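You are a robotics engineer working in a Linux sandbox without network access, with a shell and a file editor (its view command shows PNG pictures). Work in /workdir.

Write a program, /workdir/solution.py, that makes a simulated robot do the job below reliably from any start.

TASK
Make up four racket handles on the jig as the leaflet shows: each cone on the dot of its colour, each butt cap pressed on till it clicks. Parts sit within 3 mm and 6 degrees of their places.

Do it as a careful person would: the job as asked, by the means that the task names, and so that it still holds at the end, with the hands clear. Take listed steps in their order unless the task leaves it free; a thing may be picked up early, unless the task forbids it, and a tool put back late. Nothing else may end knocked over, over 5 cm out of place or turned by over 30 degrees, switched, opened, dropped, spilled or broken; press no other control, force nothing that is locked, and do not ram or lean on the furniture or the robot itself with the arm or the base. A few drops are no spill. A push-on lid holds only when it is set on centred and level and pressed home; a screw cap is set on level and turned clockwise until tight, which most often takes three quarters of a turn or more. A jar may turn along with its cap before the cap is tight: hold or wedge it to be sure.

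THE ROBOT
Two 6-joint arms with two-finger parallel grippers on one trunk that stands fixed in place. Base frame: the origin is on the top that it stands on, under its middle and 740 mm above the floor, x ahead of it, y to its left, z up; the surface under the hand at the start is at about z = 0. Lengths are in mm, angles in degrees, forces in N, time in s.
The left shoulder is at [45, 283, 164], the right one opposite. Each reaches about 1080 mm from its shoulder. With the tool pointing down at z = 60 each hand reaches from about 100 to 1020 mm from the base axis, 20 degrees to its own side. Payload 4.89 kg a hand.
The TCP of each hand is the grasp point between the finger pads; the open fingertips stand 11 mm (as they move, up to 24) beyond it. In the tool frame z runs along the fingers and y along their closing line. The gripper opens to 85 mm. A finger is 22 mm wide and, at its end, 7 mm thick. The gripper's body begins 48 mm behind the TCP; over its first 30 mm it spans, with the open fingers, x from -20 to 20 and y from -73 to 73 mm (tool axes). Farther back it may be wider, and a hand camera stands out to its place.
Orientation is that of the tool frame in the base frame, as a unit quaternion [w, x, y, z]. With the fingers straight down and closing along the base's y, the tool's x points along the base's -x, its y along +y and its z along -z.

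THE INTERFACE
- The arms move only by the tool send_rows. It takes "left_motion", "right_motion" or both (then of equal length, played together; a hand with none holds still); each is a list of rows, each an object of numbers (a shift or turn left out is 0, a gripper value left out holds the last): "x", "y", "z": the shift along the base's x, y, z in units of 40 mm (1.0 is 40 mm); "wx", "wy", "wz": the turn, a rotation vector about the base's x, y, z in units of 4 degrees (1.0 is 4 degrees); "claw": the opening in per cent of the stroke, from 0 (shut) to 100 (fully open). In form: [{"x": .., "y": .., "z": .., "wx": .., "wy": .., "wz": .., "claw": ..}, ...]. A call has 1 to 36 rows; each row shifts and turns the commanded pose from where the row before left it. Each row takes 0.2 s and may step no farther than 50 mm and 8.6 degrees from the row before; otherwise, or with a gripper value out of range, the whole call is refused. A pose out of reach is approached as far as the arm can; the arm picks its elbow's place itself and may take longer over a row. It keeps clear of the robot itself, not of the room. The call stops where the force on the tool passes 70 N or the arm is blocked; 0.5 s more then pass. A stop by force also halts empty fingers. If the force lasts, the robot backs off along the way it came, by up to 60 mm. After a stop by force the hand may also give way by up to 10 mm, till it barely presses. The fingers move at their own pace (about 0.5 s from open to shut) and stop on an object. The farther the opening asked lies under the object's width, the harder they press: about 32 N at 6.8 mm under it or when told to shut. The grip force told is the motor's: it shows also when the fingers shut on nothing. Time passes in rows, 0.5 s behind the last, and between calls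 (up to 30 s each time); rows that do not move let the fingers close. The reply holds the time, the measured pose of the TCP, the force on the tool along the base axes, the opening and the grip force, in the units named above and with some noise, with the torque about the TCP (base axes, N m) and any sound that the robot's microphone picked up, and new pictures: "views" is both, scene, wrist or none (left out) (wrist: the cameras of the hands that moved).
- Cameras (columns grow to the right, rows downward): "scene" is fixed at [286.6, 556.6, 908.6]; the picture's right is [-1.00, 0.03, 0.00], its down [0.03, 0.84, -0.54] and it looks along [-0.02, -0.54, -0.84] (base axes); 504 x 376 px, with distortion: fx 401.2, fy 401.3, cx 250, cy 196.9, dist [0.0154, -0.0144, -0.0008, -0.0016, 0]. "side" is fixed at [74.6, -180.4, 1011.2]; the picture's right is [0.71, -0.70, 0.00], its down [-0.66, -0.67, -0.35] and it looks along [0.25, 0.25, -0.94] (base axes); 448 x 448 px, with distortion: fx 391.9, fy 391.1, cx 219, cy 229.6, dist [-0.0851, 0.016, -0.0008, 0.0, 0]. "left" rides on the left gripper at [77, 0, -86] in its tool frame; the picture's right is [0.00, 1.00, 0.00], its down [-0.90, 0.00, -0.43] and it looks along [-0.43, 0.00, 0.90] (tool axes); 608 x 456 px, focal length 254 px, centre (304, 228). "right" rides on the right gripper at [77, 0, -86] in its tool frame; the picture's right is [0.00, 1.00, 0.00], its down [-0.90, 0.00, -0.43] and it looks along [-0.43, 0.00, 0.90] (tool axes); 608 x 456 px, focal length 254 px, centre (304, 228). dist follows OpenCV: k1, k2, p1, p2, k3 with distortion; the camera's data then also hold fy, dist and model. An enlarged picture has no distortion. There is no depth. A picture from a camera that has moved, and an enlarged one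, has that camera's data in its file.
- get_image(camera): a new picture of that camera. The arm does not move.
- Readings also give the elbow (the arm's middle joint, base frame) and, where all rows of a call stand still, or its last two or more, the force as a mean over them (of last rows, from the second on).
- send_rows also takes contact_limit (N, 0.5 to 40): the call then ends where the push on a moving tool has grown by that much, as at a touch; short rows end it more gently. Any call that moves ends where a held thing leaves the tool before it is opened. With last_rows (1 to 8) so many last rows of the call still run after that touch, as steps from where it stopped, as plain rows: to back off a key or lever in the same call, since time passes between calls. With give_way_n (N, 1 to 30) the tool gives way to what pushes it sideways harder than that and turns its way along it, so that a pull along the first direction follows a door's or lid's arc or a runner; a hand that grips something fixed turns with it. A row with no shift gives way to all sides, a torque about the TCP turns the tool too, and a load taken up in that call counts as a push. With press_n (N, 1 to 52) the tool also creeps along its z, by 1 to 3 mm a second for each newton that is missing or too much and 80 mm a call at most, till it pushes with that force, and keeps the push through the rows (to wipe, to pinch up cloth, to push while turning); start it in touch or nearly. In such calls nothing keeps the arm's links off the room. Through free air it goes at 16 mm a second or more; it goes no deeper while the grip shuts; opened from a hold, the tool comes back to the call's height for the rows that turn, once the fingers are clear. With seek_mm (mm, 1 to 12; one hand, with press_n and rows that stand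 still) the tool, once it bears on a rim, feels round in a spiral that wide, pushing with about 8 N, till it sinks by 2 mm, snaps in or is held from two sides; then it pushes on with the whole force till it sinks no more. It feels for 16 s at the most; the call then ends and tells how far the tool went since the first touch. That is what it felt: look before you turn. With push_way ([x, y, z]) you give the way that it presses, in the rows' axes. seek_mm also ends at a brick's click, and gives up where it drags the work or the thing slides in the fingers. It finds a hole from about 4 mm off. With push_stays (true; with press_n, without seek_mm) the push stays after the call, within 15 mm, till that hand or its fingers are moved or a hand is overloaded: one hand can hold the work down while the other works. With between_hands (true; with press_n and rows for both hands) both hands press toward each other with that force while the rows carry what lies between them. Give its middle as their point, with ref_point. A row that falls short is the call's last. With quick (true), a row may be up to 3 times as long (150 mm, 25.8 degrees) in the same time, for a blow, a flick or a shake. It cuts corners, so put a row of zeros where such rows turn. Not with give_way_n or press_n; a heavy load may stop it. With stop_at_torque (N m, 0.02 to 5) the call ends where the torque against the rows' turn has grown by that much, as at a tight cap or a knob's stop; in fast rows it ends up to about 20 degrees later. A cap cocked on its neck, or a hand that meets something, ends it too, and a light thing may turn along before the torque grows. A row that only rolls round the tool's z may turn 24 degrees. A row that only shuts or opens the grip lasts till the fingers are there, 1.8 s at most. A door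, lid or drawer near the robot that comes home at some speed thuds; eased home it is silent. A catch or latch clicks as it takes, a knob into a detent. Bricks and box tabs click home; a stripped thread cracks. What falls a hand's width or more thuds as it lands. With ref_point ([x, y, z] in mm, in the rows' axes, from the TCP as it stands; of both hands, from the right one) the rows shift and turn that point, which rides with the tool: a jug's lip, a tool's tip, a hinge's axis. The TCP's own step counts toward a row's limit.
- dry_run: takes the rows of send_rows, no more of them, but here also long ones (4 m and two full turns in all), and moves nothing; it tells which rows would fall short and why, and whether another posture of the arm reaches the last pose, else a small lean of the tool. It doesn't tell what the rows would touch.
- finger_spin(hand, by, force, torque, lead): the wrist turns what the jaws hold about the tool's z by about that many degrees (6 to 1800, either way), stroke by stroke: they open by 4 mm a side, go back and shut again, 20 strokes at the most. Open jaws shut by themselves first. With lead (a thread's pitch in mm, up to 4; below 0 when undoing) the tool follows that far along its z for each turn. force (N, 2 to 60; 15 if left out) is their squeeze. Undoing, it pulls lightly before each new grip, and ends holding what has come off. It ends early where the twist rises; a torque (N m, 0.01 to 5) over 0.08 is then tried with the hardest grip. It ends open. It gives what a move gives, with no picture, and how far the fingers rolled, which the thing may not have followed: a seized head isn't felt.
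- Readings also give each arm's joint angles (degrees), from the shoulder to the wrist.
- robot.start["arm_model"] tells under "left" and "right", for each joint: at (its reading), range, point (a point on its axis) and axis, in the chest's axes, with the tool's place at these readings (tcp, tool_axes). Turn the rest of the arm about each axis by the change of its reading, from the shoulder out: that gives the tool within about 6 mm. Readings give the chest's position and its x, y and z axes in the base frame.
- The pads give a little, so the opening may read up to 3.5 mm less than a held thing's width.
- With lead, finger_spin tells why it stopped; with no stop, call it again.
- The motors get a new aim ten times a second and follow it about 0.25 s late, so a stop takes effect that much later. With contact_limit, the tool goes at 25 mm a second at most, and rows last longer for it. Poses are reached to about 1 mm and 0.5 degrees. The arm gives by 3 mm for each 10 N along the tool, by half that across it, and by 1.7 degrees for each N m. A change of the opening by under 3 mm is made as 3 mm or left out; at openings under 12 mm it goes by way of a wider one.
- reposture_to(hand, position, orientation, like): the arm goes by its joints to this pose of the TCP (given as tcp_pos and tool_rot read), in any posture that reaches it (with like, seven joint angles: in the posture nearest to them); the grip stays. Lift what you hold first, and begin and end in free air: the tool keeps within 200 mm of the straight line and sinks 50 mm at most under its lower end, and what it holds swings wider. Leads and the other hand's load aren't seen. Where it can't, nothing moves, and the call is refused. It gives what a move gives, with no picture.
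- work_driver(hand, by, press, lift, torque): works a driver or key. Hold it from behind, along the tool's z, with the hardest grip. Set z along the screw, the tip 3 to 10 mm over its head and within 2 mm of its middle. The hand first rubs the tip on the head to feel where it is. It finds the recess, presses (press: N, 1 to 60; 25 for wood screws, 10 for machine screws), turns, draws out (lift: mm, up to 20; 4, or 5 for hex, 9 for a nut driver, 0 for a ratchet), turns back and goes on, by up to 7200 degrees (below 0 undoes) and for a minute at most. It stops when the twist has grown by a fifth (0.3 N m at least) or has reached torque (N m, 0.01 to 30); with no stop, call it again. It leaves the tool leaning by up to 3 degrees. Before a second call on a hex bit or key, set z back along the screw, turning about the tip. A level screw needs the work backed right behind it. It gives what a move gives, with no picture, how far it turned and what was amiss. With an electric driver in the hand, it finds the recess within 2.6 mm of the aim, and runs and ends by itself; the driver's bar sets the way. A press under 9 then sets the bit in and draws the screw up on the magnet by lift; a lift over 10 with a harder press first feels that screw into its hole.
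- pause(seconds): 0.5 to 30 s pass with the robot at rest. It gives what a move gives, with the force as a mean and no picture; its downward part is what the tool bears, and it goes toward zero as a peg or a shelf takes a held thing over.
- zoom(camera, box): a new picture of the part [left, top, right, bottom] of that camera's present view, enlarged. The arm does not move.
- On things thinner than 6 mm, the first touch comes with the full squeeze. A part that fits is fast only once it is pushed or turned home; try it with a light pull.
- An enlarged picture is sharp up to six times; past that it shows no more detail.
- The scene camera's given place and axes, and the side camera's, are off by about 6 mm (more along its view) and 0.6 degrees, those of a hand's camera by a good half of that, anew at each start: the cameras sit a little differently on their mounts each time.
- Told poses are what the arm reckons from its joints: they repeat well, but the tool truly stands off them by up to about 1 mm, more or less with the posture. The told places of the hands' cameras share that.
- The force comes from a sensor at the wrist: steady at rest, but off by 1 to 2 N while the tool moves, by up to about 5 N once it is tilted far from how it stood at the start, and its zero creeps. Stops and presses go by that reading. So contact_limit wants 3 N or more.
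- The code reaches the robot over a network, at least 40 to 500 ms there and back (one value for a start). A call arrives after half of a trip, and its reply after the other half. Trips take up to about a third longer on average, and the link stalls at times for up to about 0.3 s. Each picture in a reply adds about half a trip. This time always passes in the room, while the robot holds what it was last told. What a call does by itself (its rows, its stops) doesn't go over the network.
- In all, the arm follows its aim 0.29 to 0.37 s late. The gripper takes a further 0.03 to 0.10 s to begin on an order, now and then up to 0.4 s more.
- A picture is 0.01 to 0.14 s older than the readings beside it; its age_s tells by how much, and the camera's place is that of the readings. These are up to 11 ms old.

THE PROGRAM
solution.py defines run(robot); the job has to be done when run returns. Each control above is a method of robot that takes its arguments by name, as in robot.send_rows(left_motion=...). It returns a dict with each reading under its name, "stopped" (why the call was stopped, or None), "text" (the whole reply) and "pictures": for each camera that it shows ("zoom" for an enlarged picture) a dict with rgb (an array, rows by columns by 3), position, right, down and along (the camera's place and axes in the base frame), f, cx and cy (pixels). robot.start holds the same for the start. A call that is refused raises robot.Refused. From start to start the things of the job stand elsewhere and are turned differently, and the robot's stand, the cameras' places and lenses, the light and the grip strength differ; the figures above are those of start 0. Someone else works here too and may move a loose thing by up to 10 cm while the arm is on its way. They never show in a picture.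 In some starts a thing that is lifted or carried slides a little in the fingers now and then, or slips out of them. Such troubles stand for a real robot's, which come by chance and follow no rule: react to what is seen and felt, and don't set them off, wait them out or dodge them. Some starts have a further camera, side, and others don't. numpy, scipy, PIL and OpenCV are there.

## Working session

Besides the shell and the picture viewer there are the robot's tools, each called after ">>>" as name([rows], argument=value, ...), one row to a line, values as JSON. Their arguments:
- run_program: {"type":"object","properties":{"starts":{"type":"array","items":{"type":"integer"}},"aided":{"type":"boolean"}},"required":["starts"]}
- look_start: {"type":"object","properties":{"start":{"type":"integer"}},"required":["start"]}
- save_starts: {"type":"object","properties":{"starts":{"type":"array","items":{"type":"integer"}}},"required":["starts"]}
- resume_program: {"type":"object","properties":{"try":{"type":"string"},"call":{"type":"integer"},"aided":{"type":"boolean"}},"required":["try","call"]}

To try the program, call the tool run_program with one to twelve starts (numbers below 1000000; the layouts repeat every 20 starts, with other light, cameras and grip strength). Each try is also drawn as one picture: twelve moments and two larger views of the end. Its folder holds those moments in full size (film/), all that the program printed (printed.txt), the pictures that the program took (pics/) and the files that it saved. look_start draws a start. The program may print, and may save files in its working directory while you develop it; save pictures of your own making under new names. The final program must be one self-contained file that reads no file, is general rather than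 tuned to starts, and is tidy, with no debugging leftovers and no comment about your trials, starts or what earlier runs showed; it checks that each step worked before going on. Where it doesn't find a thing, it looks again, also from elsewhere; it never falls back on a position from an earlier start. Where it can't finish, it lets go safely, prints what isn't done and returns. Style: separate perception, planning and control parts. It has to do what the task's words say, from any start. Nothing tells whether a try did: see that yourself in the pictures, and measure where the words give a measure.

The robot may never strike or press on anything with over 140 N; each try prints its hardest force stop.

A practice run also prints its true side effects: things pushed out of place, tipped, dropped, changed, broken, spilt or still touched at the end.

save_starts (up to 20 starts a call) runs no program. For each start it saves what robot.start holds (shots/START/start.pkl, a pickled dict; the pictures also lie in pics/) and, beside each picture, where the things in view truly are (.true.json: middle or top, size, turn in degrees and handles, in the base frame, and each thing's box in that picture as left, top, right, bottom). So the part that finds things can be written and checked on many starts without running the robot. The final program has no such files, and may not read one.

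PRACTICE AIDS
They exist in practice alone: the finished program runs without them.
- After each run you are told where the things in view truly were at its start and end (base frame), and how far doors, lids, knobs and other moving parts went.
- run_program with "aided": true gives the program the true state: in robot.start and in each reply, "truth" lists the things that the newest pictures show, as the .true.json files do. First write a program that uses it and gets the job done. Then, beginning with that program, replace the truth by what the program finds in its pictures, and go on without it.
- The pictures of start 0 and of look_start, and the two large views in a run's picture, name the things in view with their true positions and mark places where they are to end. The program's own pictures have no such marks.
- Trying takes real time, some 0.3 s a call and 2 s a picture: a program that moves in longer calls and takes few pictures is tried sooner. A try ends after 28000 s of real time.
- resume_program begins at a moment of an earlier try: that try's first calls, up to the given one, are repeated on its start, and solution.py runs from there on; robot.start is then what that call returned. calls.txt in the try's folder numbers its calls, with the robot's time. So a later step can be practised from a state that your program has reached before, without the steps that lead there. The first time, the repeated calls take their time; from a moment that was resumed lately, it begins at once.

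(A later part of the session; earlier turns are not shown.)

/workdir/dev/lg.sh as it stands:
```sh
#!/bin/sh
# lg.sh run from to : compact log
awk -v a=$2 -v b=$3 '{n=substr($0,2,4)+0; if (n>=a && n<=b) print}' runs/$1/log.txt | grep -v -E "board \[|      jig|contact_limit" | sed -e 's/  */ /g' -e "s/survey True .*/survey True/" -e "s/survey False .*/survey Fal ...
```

>>> run_program(starts=[41,42,43,44,45,46,47,48,49,51])

```text
start 41: the program ran to its end; ended at 765 s after 428 calls; force stops 0; side effects: none; picture: runs/021_start41/film.png
truly, at the start (base frame, mm): handle jig middle [160.0, 75.0, 61.0], turned -90.0 degrees; handle cone middle [299.0, -170.0, 33.0], turned -152.0 degrees; wooden handle middle [200.0, 364.0, 83.0], turned 105.0 degrees; handle cone middle [193.0, -254.0, 33.0], turned -61.0 degrees; wooden handle middle [218.0, 294.0, 83.0], turned 105.0 degrees; handle cone middle [347.0, -177.0, 33.0], turned 48.0 degrees; wooden handle middle [277.0, 384.0, 83.0], turned 105.0 degrees; handle cone middle [231.0, -112.0, 25.0], turned -112.0 degrees; wooden handle middle [295.0, 314.0, 83.0], turned 105.0 degrees; butt cap middle [255.0, -267.0, 16.0], turned 71.0 degrees; butt cap middle [310.0, -281.0, 12.0], turned -131.0 degrees; butt cap middle [207.0, -159.0, 16.0], turned 90.0 degrees; butt cap middle [314.0, -110.0, 12.0], turned -179.0 degrees; handle leaflet middle [510.0, 88.0, 133.0], turned -91.0 degrees; cone board middle [250.0, -195.0, 17.0], turned -90.0 degrees; red t-shirt middle [267.0, -494.0, 32.0], its own corners (two of the hem, then the upper outer ends) [[346.0, -490.0, 1.0], [274.0, -498.0, 1.0], [218.0, -396.0, 1.0], [322.0, -571.0, 1.0]], the middle of its top edge [183.0, -472.0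, 5.0], 21% lying open
truly, at the end (base frame, mm): handle jig middle [160.0, 75.0, 61.0], turned -90.0 degrees; handle cone middle [160.0, 180.0, 51.0], turned -176.0 degrees; wooden handle middle [160.0, -30.0, 139.0], turned 90.0 degrees; handle cone middle [160.0, 110.0, 51.0], turned -68.0 degrees; wooden handle middle [160.0, 180.0, 139.0], turned 135.0 degrees; handle cone middle [160.0, 40.0, 51.0], turned 50.0 degrees; wooden handle middle [160.0, 40.0, 139.0], turned 90.0 degrees; handle cone middle [160.0, -30.0, 51.0], turned -86.0 degrees; wooden handle middle [160.0, 110.0, 139.0], turned 135.0 degrees; butt cap middle [160.0, 40.0, 211.0], turned 90.0 degrees; butt cap middle [160.0, 180.0, 211.0], turned 45.0 degrees; butt cap middle [160.0, -30.0, 211.0], turned 90.0 degrees; butt cap middle [160.0, 110.0, 211.0], turned -180.0 degrees; unwinder leaflet middle [529.0, -365.0, 813.0], turned -90.0 degrees
All four handles are made up.

start 42: the program ran to its end; ended at 894 s after 445 calls; force stops 0; side effects: none; picture: runs/021_start42/film.png
truly, at the start (base frame, mm): handle jig middle [158.0, 210.0, 61.0], turned -169.0 degrees; handle cone middle [373.0, -118.0, 33.0], turned 32.0 degrees; wooden handle middle [240.0, 431.0, 83.0], turned 90.0 degrees; handle cone middle [347.0, -177.0, 33.0], turned 67.0 degrees; wooden handle middle [240.0, 359.0, 83.0], turned 90.0 degrees; handle cone middle [351.0, -62.0, 25.0], turned 142.0 degrees; wooden handle middle [320.0, 431.0, 83.0], turned 90.0 degrees; handle cone middle [308.0, -109.0, 33.0], turned 90.0 degrees; wooden handle middle [320.0, 359.0, 83.0], turned 90.0 degrees; butt cap middle [204.0, -150.0, 16.0], turned 138.0 degrees; butt cap middle [286.0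, -230.0, 12.0], turned 6.0 degrees; butt cap middle [252.0, -58.0, 12.0], turned -26.0 degrees; butt cap middle [257.0, -181.0, 16.0], turned 90.0 degrees; handle leaflet middle [561.0, 75.0, 133.0], turned -91.0 degrees; cone board middle [300.0, -145.0, 17.0], turned -90.0 degrees; handle board middle [280.0, 395.0, 22.0], turned -90.0 degrees
truly, at the end (base frame, mm): handle jig middle [158.0, 210.0, 61.0], turned -169.0 degrees; handle cone middle [261.0, 231.0, 51.0], turned 69.0 degrees; wooden handle middle [55.0, 189.0, 139.0], turned -169.0 degrees; handle cone middle [192.0, 217.0, 51.0], turned 110.0 degrees; wooden handle middle [261.0, 231.0, 139.0], turned 101.0 degrees; handle cone middle [123.0, 203.0, 51.0], turned -157.0 degrees; wooden handle middle [124.0, 203.0, 139.0], turned -169.0 degrees; handle cone middle [55.0, 189.0, 51.0], turned -155.0 degrees; wooden handle middle [192.0, 217.0, 139.0], turned 56.0 degrees; butt cap middle [192.0, 217.0, 211.0], turned -168.0 degrees; butt cap middle [124.0, 203.0, 211.0], turned 57.0 degrees; butt cap middle [55.0, 189.0, 211.0], turned -33.0 degrees; butt cap middle [261.0, 231.0, 211.0], turned 146.0 degrees
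Trouble: the fingers have missed the butt cap
All four handles are made up.

start 43: the program ran to its end; ended at 984 s after 540 calls; force stops 0; side effects: none; picture: runs/021_start43/film.png
truly, at the start (base frame, mm): handle jig middle [206.0, 151.0, 61.0], turned -103.0 degrees; handle cone middle [360.0, -144.0, 33.0], turned -31.0 degrees; wooden handle middle [240.0, 431.0, 83.0], turned 90.0 degrees; handle cone middle [320.0, -195.0, 33.0], turned -84.0 degrees; wooden handle middle [240.0, 359.0, 83.0], turned 90.0 degrees; handle cone middle [391.0, -201.0, 33.0], turned 39.0 degrees; wooden handle middle [320.0, 431.0, 83.0], turned 90.0 degrees; handle cone middle [363.0, -87.0, 33.0], turned 128.0 degrees; wooden handle middle [320.0, 359.0, 83.0], turned 90.0 degrees; butt cap middle [202.0, -109.0, 16.0], turned 90.0 degrees; butt cap middle [207.0, -212.0, 16.0], turned -154.0 degrees; butt cap middle [313.0, -47.0, 8.0], turned 167.0 degrees; butt cap middle [263.0, -56.0, 12.0], turned -91.0 degrees; handle leaflet middle [549.0, 138.0, 133.0], turned -91.0 degrees; cone board middle [300.0, -145.0, 17.0], turned -90.0 degrees; handle board middle [280.0, 395.0, 22.0], turned -90.0 degrees
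truly, at the end (base frame, mm): handle jig middle [206.0, 151.0, 61.0], turned -103.0 degrees; handle cone middle [230.0, 253.0, 51.0], turned 17.0 degrees; wooden handle middle [230.0, 254.0, 139.0], turned -147.0 degrees; handle cone middle [214.0, 185.0, 51.0], turned 5.0 degrees; wooden handle middle [214.0, 185.0, 139.0], turned 77.0 degrees; handle cone middle [199.0, 117.0, 51.0], turned 53.0 degrees; wooden handle middle [182.0, 49.0, 139.0], turned -13.0 degrees; handle cone middle [182.0, 49.0, 51.0], turned 92.0 degrees; wooden handle middle [198.0, 117.0, 139.0], turned 32.0 degrees; butt cap middle [182.0, 49.0, 211.0], turned 77.0 degrees; butt cap middle [198.0, 117.0, 211.0], turned -148.0 degrees; butt cap middle [214.0, 185.0, 211.0], turned 167.0 degrees; butt cap middle [230.0, 254.0, 211.0], turned -102.0 degrees
Trouble: the fingers have missed the yellow cone
Trouble: there is no way to the seat of the yellow cone
All four handles are made up.

start 44: the program ran to its end; ended at 864 s after 458 calls; force stops 0; side effects: none; picture: runs/021_start44/film.png
truly, at the start (base frame, mm): handle jig middle [160.0, 125.0, 61.0], turned -90.0 degrees; handle cone middle [306.0, -100.0, 33.0], turned -5.0 degrees; wooden handle middle [205.0, 428.0, 83.0], turned 88.0 degrees; handle cone middle [271.0, -177.0, 33.0], turned 63.0 degrees; wooden handle middle [203.0, 356.0, 83.0], turned 88.0 degrees; handle cone middle [338.0, -181.0, 33.0], turned 90.0 degrees; wooden handle middle [285.0, 426.0, 83.0], turned 88.0 degrees; handle cone middle [298.0, -52.0, 25.0], turned -59.0 degrees; wooden handle middle [282.0, 354.0, 83.0], turned 88.0 degrees; butt cap middle [167.0, -132.0, 16.0], turned -132.0 degrees; butt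 cap middle [180.0, -197.0, 16.0], turned 177.0 degrees; butt cap middle [204.0, -60.0, 12.0], turned 82.0 degrees; butt cap middle [226.0, -195.0, 16.0], turned 0.0 degrees; handle leaflet middle [513.0, 81.0, 133.0], turned -88.0 degrees; cone board middle [250.0, -145.0, 17.0], turned -90.0 degrees
truly, at the end (base frame, mm): handle jig middle [160.0, 125.0, 61.0], turned -90.0 degrees; handle cone middle [160.0, 230.0, 51.0], turned 92.0 degrees; wooden handle middle [160.0, 160.0, 139.0], turned -180.0 degrees; handle cone middle [160.0, 160.0, 51.0], turned 74.0 degrees; wooden handle middle [160.0, 20.0, 139.0], turned 89.0 degrees; handle cone middle [160.0, 90.0, 51.0], turned 118.0 degrees; wooden handle middle [160.0, 230.0, 139.0], turned -134.0 degrees; handle cone middle [160.0, 20.0, 51.0], turned -46.0 degrees; wooden handle middle [160.0, 90.0, 139.0], turned 45.0 degrees; butt cap middle [160.0, 230.0, 211.0], turned -89.0 degrees; butt cap middle [160.0, 160.0, 211.0], turned -135.0 degrees; butt cap middle [160.0, 90.0, 211.0], turned 90.0 degrees; butt cap middle [160.0, 20.0, 211.0], turned -1.0 degrees; unwinder leaflet middle [529.0, -315.0, 813.0], turned -90.0 degrees
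Trouble: the butt cap has slipped out of the fingers
All four handles are made up.

start 45: the program ran to its end; ended at 802 s after 432 calls; force stops 0; side effects: none; picture: runs/021_start45/film.png
truly, at the start (base frame, mm): handle jig middle [219.0, 87.0, 61.0], turned 161.0 degrees; handle cone middle [388.0, -109.0, 33.0], turned 90.0 degrees; wooden handle middle [240.0, 431.0, 83.0], turned 90.0 degrees; handle cone middle [308.0, -181.0, 33.0], turned 90.0 degrees; wooden handle middle [240.0, 359.0, 83.0], turned 90.0 degrees; handle cone middle [367.0, -153.0, 33.0], turned -166.0 degrees; wooden handle middle [320.0, 431.0, 83.0], turned 90.0 degrees; handle cone middle [328.0, -83.0, 33.0], turned 165.0 degrees; wooden handle middle [320.0, 359.0, 83.0], turned 90.0 degrees; butt cap middle [416.0, 37.0, 8.0], turned -123.0 degrees; butt cap middle [373.0, -230.0, 12.0], turned 61.0 degrees; butt cap middle [257.0, -109.0, 16.0], turned 90.0 degrees; butt cap middle [257.0, -181.0, 16.0], turned 90.0 degrees; handle leaflet middle [565.0, 106.0, 133.0], turned -87.0 degrees; cone board middle [300.0, -145.0, 17.0], turned -90.0 degrees; handle board middle [280.0, 395.0, 22.0], turned -90.0 degrees
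truly, at the end (base frame, mm): handle jig middle [219.0, 87.0, 61.0], turned 161.0 degrees; handle cone middle [319.0, 53.0, 51.0], turned 105.0 degrees; wooden handle middle [120.0, 121.0, 139.0], turned 161.0 degrees; handle cone middle [252.0, 76.0, 51.0], turned 116.0 degrees; wooden handle middle [319.0, 53.0, 139.0], turned 71.0 degrees; handle cone middle [186.0, 98.0, 51.0], turned -124.0 degrees; wooden handle middle [186.0, 98.0, 139.0], turned 27.0 degrees; handle cone middle [119.0, 121.0, 51.0], turned -149.0 degrees; wooden handle middle [252.0, 76.0, 139.0], turned 71.0 degrees; butt cap middle [319.0, 53.0, 211.0], turned -110.0 degrees; butt cap middle [120.0, 121.0, 211.0], turned -154.0 degrees; butt cap middle [252.0, 76.0, 211.0], turned 116.0 degrees; butt cap middle [186.0, 98.0, 212.0], turned 117.0 degrees
All four handles are made up.

start 46: the program ran to its end; ended at 832 s after 451 calls; force stops 0; side effects: none; picture: runs/021_start46/film.png
truly, at the start (base frame, mm): handle jig middle [197.0, 20.0, 61.0], turned -135.0 degrees; handle cone middle [363.0, -175.0, 33.0], turned 96.0 degrees; wooden handle middle [241.0, 336.0, 83.0], turned 96.0 degrees; handle cone middle [305.0, -195.0, 33.0], turned 161.0 degrees; wooden handle middle [239.0, 263.0, 83.0], turned 89.0 degrees; handle cone middle [357.0, -222.0, 33.0], turned 62.0 degrees; wooden handle middle [320.0, 334.0, 83.0], turned 95.0 degrees; handle cone middle [262.0, -145.0, 10.0], turned 172.0 degrees; wooden handle middle [319.0, 261.0, 83.0], turned 92.0 degrees; butt cap middle [376.0, -331.0, 12.0], turned 89.0 degrees; butt cap middle [212.0, -331.0, 12.0], turned -142.0 degrees; butt cap middle [311.0, -258.0, 16.0], turned 90.0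 degrees; butt cap middle [257.0, -281.0, 16.0], turned 90.0 degrees; handle leaflet middle [555.0, 15.0, 133.0], turned -87.0 degrees; cone board middle [300.0, -245.0, 17.0], turned -90.0 degrees; red t-shirt middle [317.0, -544.0, 32.0], its own corners (two of the hem, then the upper outer ends) [[396.0, -540.0, 1.0], [324.0, -548.0, 1.0], [268.0, -446.0, 1.0], [372.0, -621.0, 1.0]], the middle of its top edge [233.0, -522.0, 5.0], 21% lying open
truly, at the end (base frame, mm): handle jig middle [197.0, 20.0, 61.0], turned -135.0 degrees; handle cone middle [271.0, 95.0, 51.0], turned 132.0 degrees; wooden handle middle [172.0, -5.0, 139.0], turned 90.0 degrees; handle cone middle [222.0, 45.0, 51.0], turned -121.0 degrees; wooden handle middle [271.0, 94.0, 139.0], turned 45.0 degrees; handle cone middle [172.0, -5.0, 51.0], turned 94.0 degrees; wooden handle middle [222.0, 45.0, 139.0], turned 90.0 degrees; handle cone middle [123.0, -54.0, 51.0], turned -151.0 degrees; wooden handle middle [123.0, -54.0, 139.0], turned 91.0 degrees; butt cap middle [271.0, 94.0, 211.0], turned -90.0 degrees; butt cap middle [123.0, -54.0, 211.0], turned 90.0 degrees; butt cap middle [222.0, 45.0, 211.0], turned 91.0 degrees; butt cap middle [172.0, -5.0, 211.0], turned 89.0 degrees
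All four handles are made up.

start 47: the program ran to its end; ended at 846 s after 444 calls; force stops 0; side effects: none; picture: runs/021_start47/film.png
truly, at the start (base frame, mm): handle jig middle [151.0, 44.0, 61.0], turned -100.0 degrees; handle cone middle [210.0, -147.0, 25.0], turned -19.0 degrees; wooden handle middle [204.0, 330.0, 83.0], turned 86.0 degrees; handle cone middle [276.0, -223.0, 33.0], turned -56.0 degrees; wooden handle middle [198.0, 258.0, 83.0], turned 86.0 degrees; handle cone middle [306.0, -285.0, 33.0], turned 56.0 degrees; wooden handle middle [283.0, 324.0, 83.0], turned 86.0 degrees; handle cone middle [320.0, -160.0, 25.0], turned 154.0 degrees; wooden handle middle [278.0, 252.0, 83.0], turned 86.0 degrees; butt cap middle [152.0, -209.0, 16.0], turned 90.0 degrees; butt cap middle [157.0, -361.0, 8.0], turned -133.0 degrees; butt cap middle [200.0, -229.0, 16.0], turned 168.0 degrees; butt cap middle [207.0, -281.0, 16.0], turned 90.0 degrees; handle leaflet middle [519.0, 17.0, 133.0], turned -88.0 degrees; red t-shirt middle [267.0, -544.0, 32.0], its own corners (two of the hem, then the upper outer ends) [[346.0, -540.0, 1.0], [274.0, -548.0, 1.0], [218.0, -446.0, 1.0], [322.0, -621.0, 1.0]], the middle of its top edge [183.0, -522.0, 5.0], 21% lying open; handle board middle [241.0, 291.0, 22.0], turned -94.0 degrees
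truly, at the end (base frame, mm): handle jig middle [151.0, 44.0, 61.0], turned -100.0 degrees; handle cone middle [170.0, 148.0, 51.0], turned 14.0 degrees; wooden handle middle [132.0, -59.0, 139.0], turned 80.0 degrees; handle cone middle [157.0, 79.0, 51.0], turned 33.0 degrees; wooden handle middle [157.0, 78.0, 139.0], turned 80.0 degrees; handle cone middle [145.0, 9.0, 51.0], turned 115.0 degrees; wooden handle middle [145.0, 9.0, 139.0], turned 79.0 degrees; handle cone middle [133.0, -59.0, 51.0], turned 140.0 degrees; wooden handle middle [170.0, 148.0, 139.0], turned 124.0 degrees; butt cap middle [132.0, -59.0, 211.0], turned 80.0 degrees; butt cap middle [145.0, 9.0, 211.0], turned 169.0 degrees; butt cap middle [170.0, 148.0, 211.0], turned 170.0 degrees; butt cap middle [157.0, 78.0, 211.0], turned 125.0 degrees
Trouble: the fingers have missed the butt cap
All four handles are made up.

start 48: the program ran to its end; ended at 955 s after 430 calls; force stops 0; side effects: none; picture: runs/021_start48/film.png
truly, at the start (base frame, mm): handle jig middle [210.0, 125.0, 61.0], turned -90.0 degrees; handle cone middle [363.0, -48.0, 25.0], turned 136.0 degrees; wooden handle middle [240.0, 431.0, 83.0], turned 90.0 degrees; handle cone middle [354.0, -195.0, 33.0], turned 29.0 degrees; wooden handle middle [240.0, 359.0, 83.0], turned 90.0 degrees; handle cone middle [377.0, -142.0, 33.0], turned 161.0 degrees; wooden handle middle [320.0, 431.0, 83.0], turned 90.0 degrees; handle cone middle [311.0, -114.0, 33.0], turned 90.0 degrees; wooden handle middle [320.0, 359.0, 83.0], turned 90.0 degrees; butt cap middle [215.0, -138.0, 16.0], turned 54.0 degrees; butt cap middle [236.0, -232.0, 13.0], turned 101.0 degrees; butt cap middle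 [300.0, -66.0, 13.0], turned 11.0 degrees; butt cap middle [260.0, -186.0, 16.0], turned 90.0 degrees; handle leaflet middle [570.0, 141.0, 133.0], turned -88.0 degrees; cone board middle [303.0, -150.0, 17.0], turned -90.0 degrees; unwinder leaflet middle [579.0, -315.0, 813.0], turned -90.0 degrees
truly, at the end (base frame, mm): handle jig middle [210.0, 125.0, 61.0], turned -90.0 degrees; handle cone middle [210.0, 230.0, 51.0], turned 167.0 degrees; wooden handle middle [210.0, 230.0, 139.0], turned -180.0 degrees; handle cone middle [209.0, 160.0, 51.0], turned 77.0 degrees; wooden handle middle [210.0, 20.0, 139.0], turned 90.0 degrees; handle cone middle [210.0, 90.0, 51.0], turned -168.0 degrees; wooden handle middle [210.0, 160.0, 139.0], turned 45.0 degrees; handle cone middle [210.0, 20.0, 51.0], turned 121.0 degrees; wooden handle middle [210.0, 90.0, 139.0], turned 90.0 degrees; butt cap middle [210.0, 20.0, 211.0], turned 46.0 degrees; butt cap middle [210.0, 160.0, 211.0], turned -90.0 degrees; butt cap middle [210.0, 230.0, 211.0], turned 0.0 degrees; butt cap middle [210.0, 90.0, 211.0], turned 90.0 degrees
All four handles are made up.

start 49: the program ran to its end; ended at 829 s after 435 calls; force stops 0; side effects: none; picture: runs/021_start49/film.png
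truly, at the start (base frame, mm): handle jig middle [160.0, 121.0, 61.0], turned 170.0 degrees; handle cone middle [249.0, -97.0, 25.0], turned -139.0 degrees; wooden handle middle [218.0, 378.0, 83.0], turned 87.0 degrees; handle cone middle [332.0, -102.0, 25.0], turned 49.0 degrees; wooden handle middle [214.0, 306.0, 83.0], turned 87.0 degrees; handle cone middle [338.0, -231.0, 33.0], turned 90.0 degrees; wooden handle middle [298.0, 373.0, 83.0], turned 87.0 degrees; handle cone middle [236.0, -155.0, 33.0], turned 0.0 degrees; wooden handle middle [294.0, 302.0, 83.0], turned 87.0 degrees; butt cap middle [142.0, -172.0, 16.0], turned -31.0 degrees; butt cap middle [152.0, -231.0, 16.0], turned 90.0 degrees; butt cap middle [204.0, -224.0, 16.0], turned -138.0 degrees; butt cap middle [320.0, -179.0, 16.0], turned -137.0 degrees; handle leaflet middle [510.0, 72.0, 133.0], turned -90.0 degrees; handle board middle [256.0, 340.0, 22.0], turned -93.0 degrees
truly, at the end (base frame, mm): handle jig middle [160.0, 121.0, 61.0], turned 170.0 degrees; handle cone middle [263.0, 102.0, 51.0], turned -133.0 degrees; wooden handle middle [195.0, 115.0, 139.0], turned 80.0 degrees; handle cone middle [194.0, 114.0, 51.0], turned 86.0 degrees; wooden handle middle [57.0, 140.0, 139.0], turned 79.0 degrees; handle cone middle [125.0, 127.0, 51.0], turned 139.0 degrees; wooden handle middle [263.0, 102.0, 139.0], turned 80.0 degrees; handle cone middle [56.0, 140.0, 51.0], turned 45.0 degrees; wooden handle middle [125.0, 127.0, 139.0], turned 80.0 degrees; butt cap middle [57.0, 140.0, 211.0], turned -56.0 degrees; butt cap middle [125.0, 127.0, 211.0], turned 125.0 degrees; butt cap middle [195.0, 115.0, 211.0], turned -100.0 degrees; butt cap middle [263.0, 102.0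, 211.0], turned -100.0 degrees; unwinder leaflet middle [529.0, -365.0, 813.0], turned -90.0 degrees
All four handles are made up.

start 51: the program ran to its end; ended at 747 s after 445 calls; force stops 0; side effects: none; picture: runs/021_start51/film.png
truly, at the start (base frame, mm): handle jig middle [206.0, 122.0, 61.0], turned -13.0 degrees; handle cone middle [355.0, -96.0, 25.0], turned -136.0 degrees; wooden handle middle [239.0, 378.0, 83.0], turned 75.0 degrees; handle cone middle [268.0, -241.0, 33.0], turned 86.0 degrees; wooden handle middle [235.0, 306.0, 83.0], turned 84.0 degrees; handle cone middle [388.0, -195.0, 33.0], turned -71.0 degrees; wooden handle middle [318.0, 375.0, 83.0], turned 81.0 degrees; handle cone middle [324.0, -214.0, 33.0], turned 12.0 degrees; wooden handle middle [315.0, 302.0, 83.0], turned 89.0 degrees; butt cap middle [202.0, -159.0, 16.0], turned 90.0 degrees; butt cap middle [202.0, -231.0, 16.0], turned 90.0 degrees; butt cap middle [257.0, -159.0, 16.0], turned 90.0 degrees; butt cap middle [296.0, -106.0, 12.0], turned -98.0 degrees; handle leaflet middle [560.0, 59.0, 133.0], turned -91.0 degrees; cone board middle [300.0, -195.0, 17.0], turned -90.0 degrees; handle board middle [277.0, 340.0, 22.0], turned -92.0 degrees
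truly, at the end (base frame, mm): handle jig middle [206.0, 122.0, 61.0], turned -13.0 degrees; handle cone middle [104.0, 145.0, 51.0], turned -98.0 degrees; wooden handle middle [308.0, 99.0, 139.0], turned 77.0 degrees; handle cone middle [172.0, 129.0, 51.0], turned 135.0 degrees; wooden handle middle [172.0, 130.0, 139.0], turned 77.0 degrees; handle cone middle [240.0, 115.0, 51.0], turned -34.0 degrees; wooden handle middle [104.0, 146.0, 139.0], turned 77.0 degrees; handle cone middle [308.0, 99.0, 51.0], turned 8.0 degrees; wooden handle middle [240.0, 114.0, 139.0], turned 77.0 degrees; butt cap middle [172.0, 130.0, 211.0], turned 122.0 degrees; butt cap middle [104.0, 146.0, 211.0], turned 121.0 degrees; butt cap middle [240.0, 114.0, 211.0], turned 122.0 degrees; butt cap middle [308.0, 99.0, 211.0], turned -103.0 degrees
Trouble: the fingers have missed the butt cap
All four handles are made up.
```

```bash
cd /workdir; ls runs | tail -12; for s in 42 43 47 51; do echo "#### $s"; sh dev/lg.sh 021_start$s 20 1000 | grep -v "plan None" | grep -B7 -A7 -E "Trouble" | cut -c1-170; done | head -130
```

```text
020_start35
020_start39
021_start41
021_start42
021_start43
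021_start44
021_start45
021_start46
021_start47
021_start48
021_start49
021_start51
#### 42
[370 1182s] seated butt cap [ 55.5 189.4 211.3] h11.8 t0.7 s0.97 off [1.3 0.5 0.3]
[375 1189s] seated butt cap [ 55.6 189.5 211.5] h11.8 t1.0 s1.00 off [1.3 0.2 0.5]
[379 1203s] left {'press_n': 18, 'push_way': [0, 0, -1]} [55.9, 188.6, 241.7] F [-0.8, 2.0, 16.6] w 0.0 ['heard: snap']
[382 1210s] == butt cap 1
[385 1222s] plan left c6.3 g0 open44 lean6 pick3.6 [ 284.8 -232. 33.6]
[387 1224s] examine butt cap [ 286.1 -229.8 12.3] h6.5 t21.6 s1.00
[389 1227s] plan left c5.2 g0 open44 lean7 pick3.3 [ 286.2 -232.2 33.5]
[394 1239s] PRINT Trouble: the fingers have missed the butt cap
[406 1265s] survey True
[406 1265s] butt cap [ 239.3 -274.7 7.5] h22.8 t0.0 s1.00
[406 1265s] == butt cap 1
[410 1280s] plan left c4.0 g0 open44 lean0 pick2.1 [ 239.3 -274.7 28.8]
[412 1282s] examine butt cap [ 239.7 -274.7 7.5] h22.9 t0.0 s0.99
[414 1284s] plan left c3.3 g0 open44 lean0 pick2.1 [ 239.7 -274.7 28.8]
[422 1309s] track True jig [157.7 210.1 25.8] h11.3 t0.0 s0.99 moved [-2.2 0.3 0. ]
#### 43
[ 59 214s] butt cap [ 203.1 -111.9 15.5] h-0.5 t0.0 s1.00
[ 59 214s] butt cap [263.5 -59.7 11.5] h-1.3 t17.2 s1.00
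[ 59 214s] butt cap [313.8 -50.3 7.5] h32.1 t0.0 s0.99
[ 59 214s] == cone 0
[ 63 233s] plan right c2.2 g0 open40 lean0 pick0.9 [364.2 -90.2 65.3]
[ 65 236s] examine yellow cone [362.5 -88.3 32.6] h-6.0 t0.0 s1.00
[ 67 239s] plan right c1.4 g0 open40 lean0 pick0.9 [362.5 -88.3 65.3]
[ 73 252s] PRINT Trouble: the fingers have missed the yellow cone
[ 85 322s] survey True
[ 85 322s] yellow cone [307. -91. 18.4] h-1.4 t79.9 s1.00
[ 85 322s] blue cone [ 391.8 -205. 32.6] h-1.7 t0.4 s1.00
[ 85 322s] red cone [ 321. -198.8 32.6] h-1.2 t0.3 s0.98
[ 85 322s] green cone [ 360.8 -147.6 32.6] h1.0 t0.0 s1.00
[ 85 322s] handle [240.7 358.9 83. ] h2.9 t0.6 s0.97
[ 85 322s] handle [320.6 430.6 83. ] h4.9 t0.5 s0.96
--
[168 577s] lower from [182.1 45.6 129. ] t0.1
[170 584s] lower False [182.7 45.6 122.9] F [-1.8, -1.0, 1.5]
[175 591s] held yellow cone [190.2 43.4 167.4] h-13.0 t14.5 s0.81 moved [-0.8 0.1 0.2] [ 0.2 14.6 -0.1]
[179 597s] held yellow cone [191.4 41.4 171.1] h-27.8 t1.7 s0.62 moved [0.3 0.4 0.1] [-0.2 1.7 -0. ]
[180 600s] lower from [181.5 45.3 128.8] t0.4
[183 612s] lower False [183.9 43.5 95.1] F [1.3, -2.5, 2.4]
[188 620s] held yellow cone [200.4 34.5 172.7] h-27.8 t28.3 s0.88 moved [-0. -0.2 1.1] [ 1.2 -28.1 1.3]
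[188 620s] PRINT Trouble: there is no way to the seat of the yellow cone
[206 675s] survey True
[206 675s] yellow cone [361.4 13.4 10.4] h-149.6 t79.9 s1.00
[206 675s] handle [320.8 430.7 83. ] h3.2 t0.6 s0.96
[206 675s] handle [240.6 359. 83. ] h1.2 t0.5 s0.96
[206 675s] handle [321.4 358.1 83. ] h-0.1 t0.9 s0.94
[206 675s] handle [241.6 428.3 83. ] h2.6 t1.7 s0.92
[206 675s] butt cap [ 203.1 -112. 15.5] h0.6 t0.0 s1.00
#### 47
[267 856s] butt cap [ 206.2 -282.7 15.5] h-0.9 t0.0 s0.99
[267 856s] butt cap [ 199.3 -230.2 15.5] h32.7 t0.0 s0.99
[267 856s] butt cap [ 151. -209.8 15.5] h3.4 t0.0 s0.99
[267 856s] == butt cap 1
[271 873s] plan left c3.7 g0 open44 lean0 pick2.1 [ 199.3 -230.2 36.8]
[273 875s] examine butt cap [ 198.8 -229.2 15.5] h32.5 t0.0 s0.99
[275 877s] plan left c3.0 g0 open44 lean0 pick2.1 [ 198.8 -229.2 36.8]
[280 890s] PRINT Trouble: the fingers have missed the butt cap
[292 919s] survey True
[292 919s] butt cap [ 155.8 -361.7 7.5] h2.1 t0.0 s1.00
[292 919s] butt cap [ 254.1 -261.5 15.5] h29.9 t0.0 s1.00
[292 919s] butt cap [ 206.2 -282.7 15.5] h-0.0 t0.0 s1.00
[292 919s] butt cap [ 151. -210. 15.5] h44.4 t0.0 s0.99
[292 919s] == butt cap 0
[296 938s] plan left c3.7 g0 open44 lean0 pick2.1 [ 151. -210. 36.8]
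#### 51
[273 795s] plan left c3.7 g0 open44 lean0 pick2.1 [ 260.3 -162.2 36.8]
[274 796s] track True butt cap [ 202.2 -230.9 15.5] h-0.5 t0.0 s1.00 moved [-2.7 2.9 0. ]
[274 796s] track True butt cap [ 257.7 -158.8 15.5] h0.0 t0.0 s1.00 moved [-2.7 3.4 0. ]
[274 796s] track True butt cap [ 202.4 -158.9 15.5] h-0.1 t0.0 s1.00 moved [-3.2 2.8 0. ]
[274 796s] track True butt cap [ 296.6 -106.2 11.7] h-8.5 t17.5 s1.00 moved [-2.7 3.6 0.1]
[275 797s] examine butt cap [ 257.5 -158.8 15.5] h-0.1 t0.0 s1.00
[277 799s] plan left c3.1 g0 open44 lean0 pick2.1 [ 257.5 -158.8 36.8]
[282 810s] PRINT Trouble: the fingers have missed the butt cap
[293 831s] survey True
[293 831s] butt cap [ 205. -234. 15.5] h-1.2 t0.0 s1.00
[293 831s] butt cap [ 273.1 -232.3 15.5] h-1.0 t0.0 s1.00
[293 831s] butt cap [ 297.7 -107.4 11.1] h31.3 t14.3 s1.00
[293 831s] butt cap [ 205.6 -161.7 15.5] h40.4 t0.0 s0.99
[293 831s] == butt cap 1
[297 846s] plan left c3.8 g0 open44 lean0 pick2.1 [ 273.1 -232.3 36.8]
```

View /workdir/runs/021_start43/film.png

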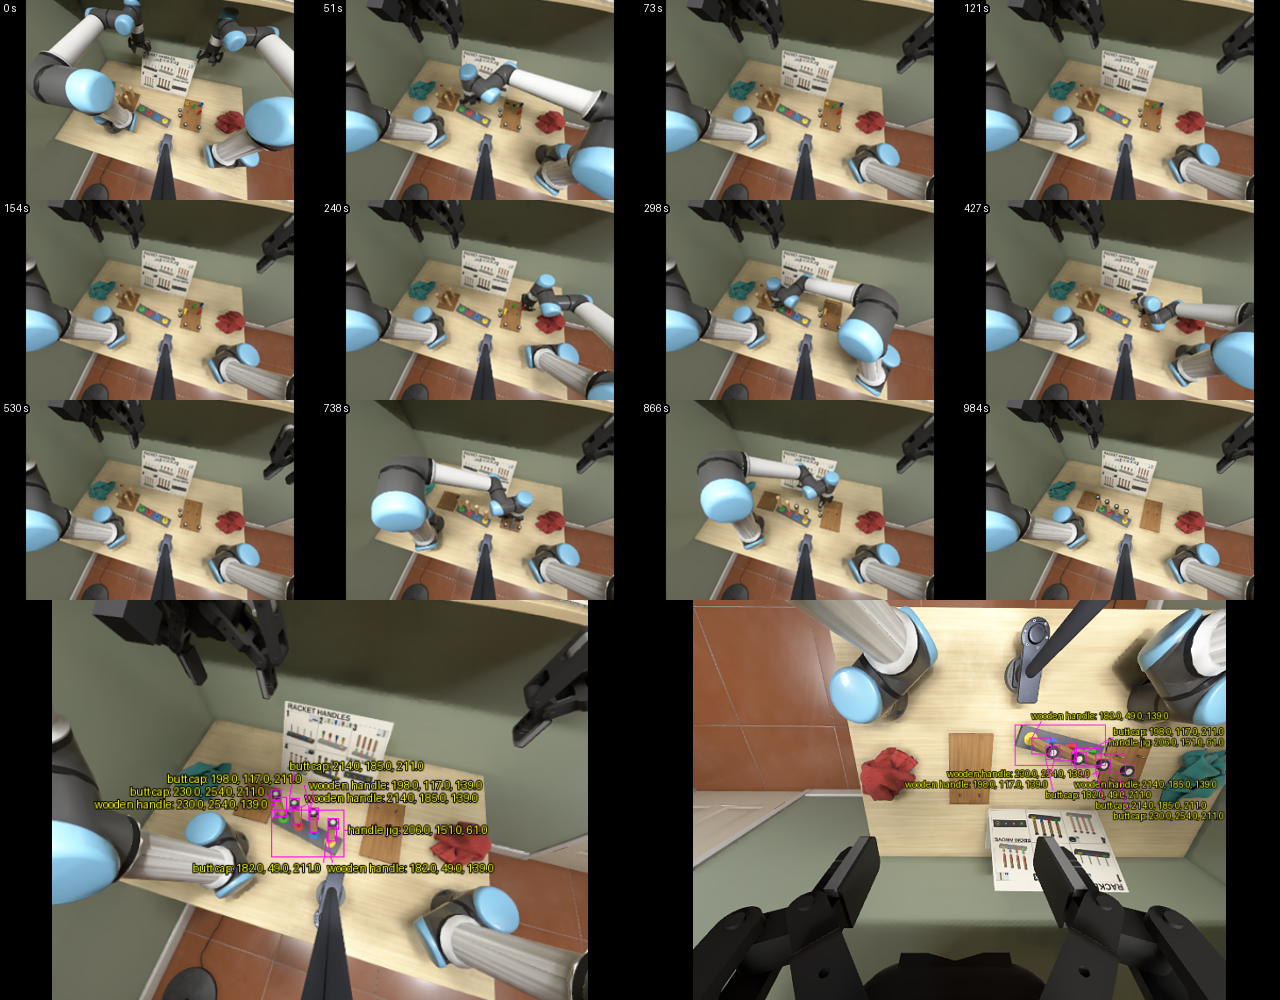

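```bash
cd /workdir && ls && ls runs | tail -30 && wc -l src/*.py && cat build.sh
```

```text
build.sh
dev
mont.py
pics
runs
shots
solution.py
src
src_all.py
start0
tab.py
v
017_start26
017_start27
017_start30
017_start31
017_start35
017_start36
017_start38
017_start39
018_start20
018_start30
018_start35
018_start39
019_start20
019_start30
019_start35
019_start39
020_start20
020_start30
020_start35
020_start39
021_start41
021_start42
021_start43
021_start44
021_start45
021_start46
021_start47
021_start48
021_start49
021_start51
  281 src/a_model.py
  625 src/b_perception.py
  432 src/c_planning.py
  175 src/d_control.py
  395 src/e_job.py
 1908 total
#!/bin/sh
cd /workdir; cat src/*.py > solution.py
[ "$1" = final ] || cat dev/tail.py >> solution.py
python -c "import ast;ast.parse(open('solution.py').read())" && wc -l solution.py
```

```bash
cd /workdir && cat src/a_model.py
```

```text
"""Makes up four racket handles on the jig: the cones, then the handles, then the butt caps.

Lengths are in mm. A pose is a 4 x 4 matrix in the base frame. The frame of a part lies in the
middle of the end that goes on first, with z along its axis and x and y square to its flats.
"""
from collections import Counter
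from dataclasses import dataclass, field, replace
from functools import lru_cache, partial
from itertools import chain, product

import cv2
import numpy as np
from scipy.sparse.csgraph import dijkstra
from scipy.spatial.transform import Rotation

# ======================================================================================
# Model: poses, shapes and what is known of the bench
# ======================================================================================

SIDES = {"right": -1, "left": 1}
COLOURS = ("green", "red", "blue", "yellow")
JIG_TOP, PIN_TOP, BOARD_TOP = 26.0, 121.0, 8.0
STATIONS = (-105.0, -35.0, 35.0, 105.0)
DOT_RADIUS = 21.15
DOWN = np.diag([-1.0, 1.0, -1.0, 1.0])


class Trouble(Exception):
    """A step did not go as planned."""


def shift(x=0.0, y=0.0, z=0.0):
    pose = np.eye(4)
    pose[:3, 3] = x, y, z
    return pose


def turn(x=0.0, y=0.0, z=0.0):
    """The pose that turns by a rotation vector, given in degrees."""
    pose = np.eye(4)
    pose[:3, :3] = cv2.Rodrigues(np.radians([x, y, z]))[0]
    return pose


def inverse(pose):
    return np.linalg.inv(pose)


def carry(pose, points):
    """Points as one pose, or each of a stack of poses, places them."""
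    return points @ np.swapaxes(pose[..., :3, :3], -1, -2) + pose[..., None, :3, 3]


def difference(start, end):
    """The shift and the rotation vector (degrees) that lead from one pose to another."""
    rotation = Rotation.from_matrix(end[:3, :3] @ start[:3, :3].T)
    return end[:3, 3] - start[:3, 3], rotation.as_rotvec(degrees=True)


def length(vectors):
    return np.linalg.norm(vectors, axis=-1)


def lean(axis):
    """Degrees between a direction and straight up."""
    return np.degrees(np.arccos(np.clip(axis[..., 2], -1, 1)))


def heading(pose):
    return np.degrees(np.arctan2(pose[1, 0], pose[0, 0]))


def ring(radius, z, sides=40, x=0.0, y=0.0):
    """Corners of a level polygon; the radius is that of its flats."""
    angles = (np.arange(sides) + 0.5) * 2 * np.pi / sides
    reach = radius / np.cos(np.pi / sides)
    return np.c_[x + reach * np.cos(angles), y + reach * np.sin(angles), np.full(sides, z)]


class Piece:
    """A convex piece of a shape, bounded by a box or by a cylinder along z."""

    def __init__(self, corners, cylinder):
        self.corners, self.cylinder = corners, cylinder
        self.middle = (corners.max(0) + corners.min(0)) / 2
        self.half = (corners.max(0) - corners.min(0)) / 2
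        self.radius = length((corners - self.middle)[:, :2]).max()

    def distance(self, points):
        over = np.abs(points - self.middle)
        if self.cylinder:
            over = np.stack([length(over[..., :2]) - self.radius, over[..., 2] - self.half[2]], -1)
        else:
            over = over - self.half
        return length(np.maximum(over, 0)) + np.minimum(over.max(-1), 0)

    def skin(self, spacing):
        """Points spread over the piece's bounds."""
        counts = np.ceil(2 * self.half / spacing).astype(int) + 1
        if self.cylinder:
            levels = np.linspace(-self.half[2], self.half[2], counts[2])
            return self.middle + np.vstack([ring(0.93 * self.radius, z, 8) for z in levels])
        grid = np.array(list(product(*(np.linspace(-1, 1, n) for n in counts))))
        return self.middle + grid[np.abs(grid).max(1) == 1] * self.half


def block(xs, ys, zs):
    return Piece(np.array(list(product(xs, ys, zs)), float), cylinder=False)


def lathe(profile, sides=40, x=0.0, y=0.0):
    """A piece made of rings, each given as (z, radius)."""
    return Piece(np.vstack([ring(r, z, sides, x, y) for z, r in profile]), cylinder=True)


def peg(x, y, top):
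    return lathe([(0, 4), (top, 4)], 12, x, y)


@dataclass(eq=False)
class Shape:
    name: str
    body: list                                  # the pieces that make its outline
    extras: list = field(default_factory=list)  # pins, pegs and rims
    spots: list = field(default_factory=list)   # rings of another colour on its top
    tone: str = None                            # its colour, if all of its kind share one
    symmetry: int = 180                         # degrees about z that leave it as it was
    tilts: tuple = (0,)                         # the tilts that it can rest at
    contrast: float = 0.16                      # the step that a picture makes at its outline
    sheens: tuple = (0,)                        # how far inside its outline its tone may begin

    def __post_init__(self):
        self.corners = np.vstack([piece.corners for piece in self.body])
        self.size = np.ptp(self.corners, axis=0)
        self.middle = (self.corners.max(0) + self.corners.min(0)) / 2
        self.pieces = self.body + self.extras
        self.width, self.top = self.size[:2].min(), self.corners[:, 2].max()


def board(name, half, pegs, peg_top):
    rims = [block((end * half, end * (half - 5)), (-75, 75), (0, 13)) for end in (-1, 1)]
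    return Shape(name, [block((-half, half), (-75, 75), (0, BOARD_TOP))],
                 extras=rims + [peg(x, y, peg_top) for x, y in pegs], tone="brown")


CONE = Shape("cone", [lathe([(0, 6.25), (19.5, 8.6)]),
                      lathe([(19.5, 8.6), (37, 12.6), (49.2, 12.7)])],
             symmetry=15, tilts=(0, 80, 180), contrast=0.45, sheens=(0, 1.5, 3))
HANDLE = Shape("handle", [lathe([(11.5, 12), (148.5, 12), (150, 10.6)], 8),
                          lathe([(0, 8.75), (11.5, 8.75)])],
               tone="wood", symmetry=45, tilts=(0, 90))
CAP = Shape("butt cap", [lathe([(0, 14.4), (13.7, 14.6), (15, 13.5)], 8)],
            spots=[ring(8, 15.1)], tone="dark", symmetry=45, tilts=(0, 22, 88, 180),
            contrast=0.35)
JIG = Shape("jig", [block((-143.6, 143.6), (-34.1, 34.1), (JIG_TOP - 0.5, JIG_TOP))],
            extras=[block((-145, 145), (-35, 35), (0, JIG_TOP))]
            + [peg(x, 0, PIN_TOP) for x in STATIONS],
            spots=[ring(DOT_RADIUS, JIG_TOP, x=x) for x in STATIONS], tone="grey")
DOTS = Shape("dots", [lathe([(JIG_TOP, DOT_RADIUS + 2)], x=x) for x in STATIONS])
TRAY_PEGS = list(product((8, 88), (-36, 36)))
TRAY = board("cone board", 130, TRAY_PEGS, 33)
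RACK = board("handle board", 85, product((-40, 40), (-36, 36)), 43)
LEAFLET = Shape("leaflet", [block((0, 330), (-225, 225), (-150, 0))])
LEAFLET_SLOPE = 54
POST = Shape("post", [block((-75, 85), (-45, 45), (0, 100))])

PARTS = (CONE, HANDLE, CAP)                      # in the order of the leaflet
SEAT = {CONE: JIG_TOP, HANDLE: 64.0, CAP: 203.5}  # height of a part's frame once it is home
MOUTH = {CONE: PIN_TOP, HANDLE: PIN_TOP, CAP: 214.0}  # ... and where it begins to go on
REST_TILTS = {CONE: (0, 80, 180), HANDLE: (90, 0), CAP: (0, 88, 180)}  # how it may be put down


@dataclass(eq=False)
class Thing:
    shape: Shape
    pose: np.ndarray
    colour: str = None
    score: float = 0.0
    examined: bool = False   # whether it has been seen from close by

    @property
    def tone(self):
        return self.colour or self.shape.tone

    @property
    def centre(self):
        return carry(self.pose, self.shape.middle)[0]

    @property
    def tilt(self):
        return lean(self.pose[:3, 2])

    @property
    def label(self):
        return f"{self.colour} {self.shape.name}" if self.colour else self.shape.name

    def distance(self, points):
        local = (points - self.pose[:3, 3]) @ self.pose[:3, :3]
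        return np.min([piece.distance(local) for piece in self.shape.pieces], axis=0)

    def variants(self):
        """All poses in which it would look as it does."""
        return np.array([self.pose @ turn(z=angle) for angle in range(0, 360, self.shape.symmetry)])


def rod(start, end, radius):
    """A cylinder that encloses the capsule between two points."""
    span = length(end - start)
    pose = shift(*start)
    pose[:3, :3] = Rotation.align_vectors([end - start], [[0, 0, 1]])[0].as_matrix()
    return Thing(Shape("rod", [lathe([(-radius, radius), (span + radius, radius)], 12)]), pose)


def edging(thing):
    """A band round the rim of a board or of the jig."""
    x, y = thing.shape.size[:2] / 2
    walls = [block((side * (x - 6), side * (x + 5)), (-y - 5, y + 5), (0, thing.shape.top)) for side in (-1, 1)]
    walls += [block((-x, x), (side * (y - 3), side * (y + 5)), (0, thing.shape.top)) for side in (-1, 1)]
    return Thing(Shape("edging", walls), thing.pose)


def fingertip(opening):
    """How far the fingertips stand beyond the TCP."""
    return np.sqrt(57.15 ** 2 - (opening / 2 - 4.9) ** 2) - 32.5


@lru_cache(maxsize=None)
def gripper(opening):
    """The gripper in the tool frame: its body is the fingers' ends, the rest are extras."""
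    inner, tip = opening / 2, fingertip(opening)
    ends, rest = [], [block((-20, 20), (-30, 30), (-80, -48)),
                      block((36, 96), (-23, 23), (-120, -76)),
                      block((-54, -26), (-23, 23), (-120, -80))]
    for side in (-1, 1):
        def span(near, far):
            return side * near, side * far
        ends += [block((-11, 11), span(inner, inner + 7.2), (tip - 37.5, tip)),
                 block((-8, 8), span(inner + 7.2, inner + 13.5), (tip - 40, tip - 6.5))]
        rest += [block((-17, 17), span(inner + 2, inner + 24), (tip - 55, tip - 38)),
                 block((-19, 19), span(inner, min(inner + 40, 74)), (tip - 75, tip - 52)),
                 block((-19, 19), span(28, 62 + inner / 3.5), (-98, tip - 75))]
    return Shape("gripper", ends, rest)


class Bench:
    """What is known of the bench and of how far the job has come."""

    def __init__(self):
        self.low = self.high = None   # corners (x, y) of the free top
        self.clutter = []
        self.jig = None
        self.dots = None              # the colour of each station
        self.boards = []
        self.loose = []
        self.mirages = []             # parts that a close look did not bear out
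        self.seated = set()           # (shape, station)
        self.clicked = set()          # stations whose cap has clicked

    def seat(self, shape, station):
        """The part as it stands once it is home."""
        pose = self.jig.pose @ shift(STATIONS[station], 0, SEAT[shape])
        return Thing(shape, pose, self.dots[station] if shape is CONE else None)

    def assembly(self):
        return [self.seat(shape, station) for shape in PARTS for station in range(len(STATIONS))
                if (shape, station) in self.seated]

    def assembly_without(self, station):
        return [self.seat(shape, other) for shape, other in self.seated if other != station]

    def things(self):
        jig = [self.jig] + self.assembly() if self.jig else []
        return [Thing(POST, np.eye(4))] + self.clutter + jig + self.boards + self.loose

    def ground(self, points):
        """The height of what a thing would rest on at these places."""
        height = np.zeros(points.shape[:-1])
        for thing in self.boards + ([self.jig] if self.jig else []):
            local = (points[..., :2] - thing.pose[:2, 3]) @ thing.pose[:2, :2]
            height[(np.abs(local) < thing.shape.size[:2] / 2).all(-1)] = thing.shape.top
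        return height
```

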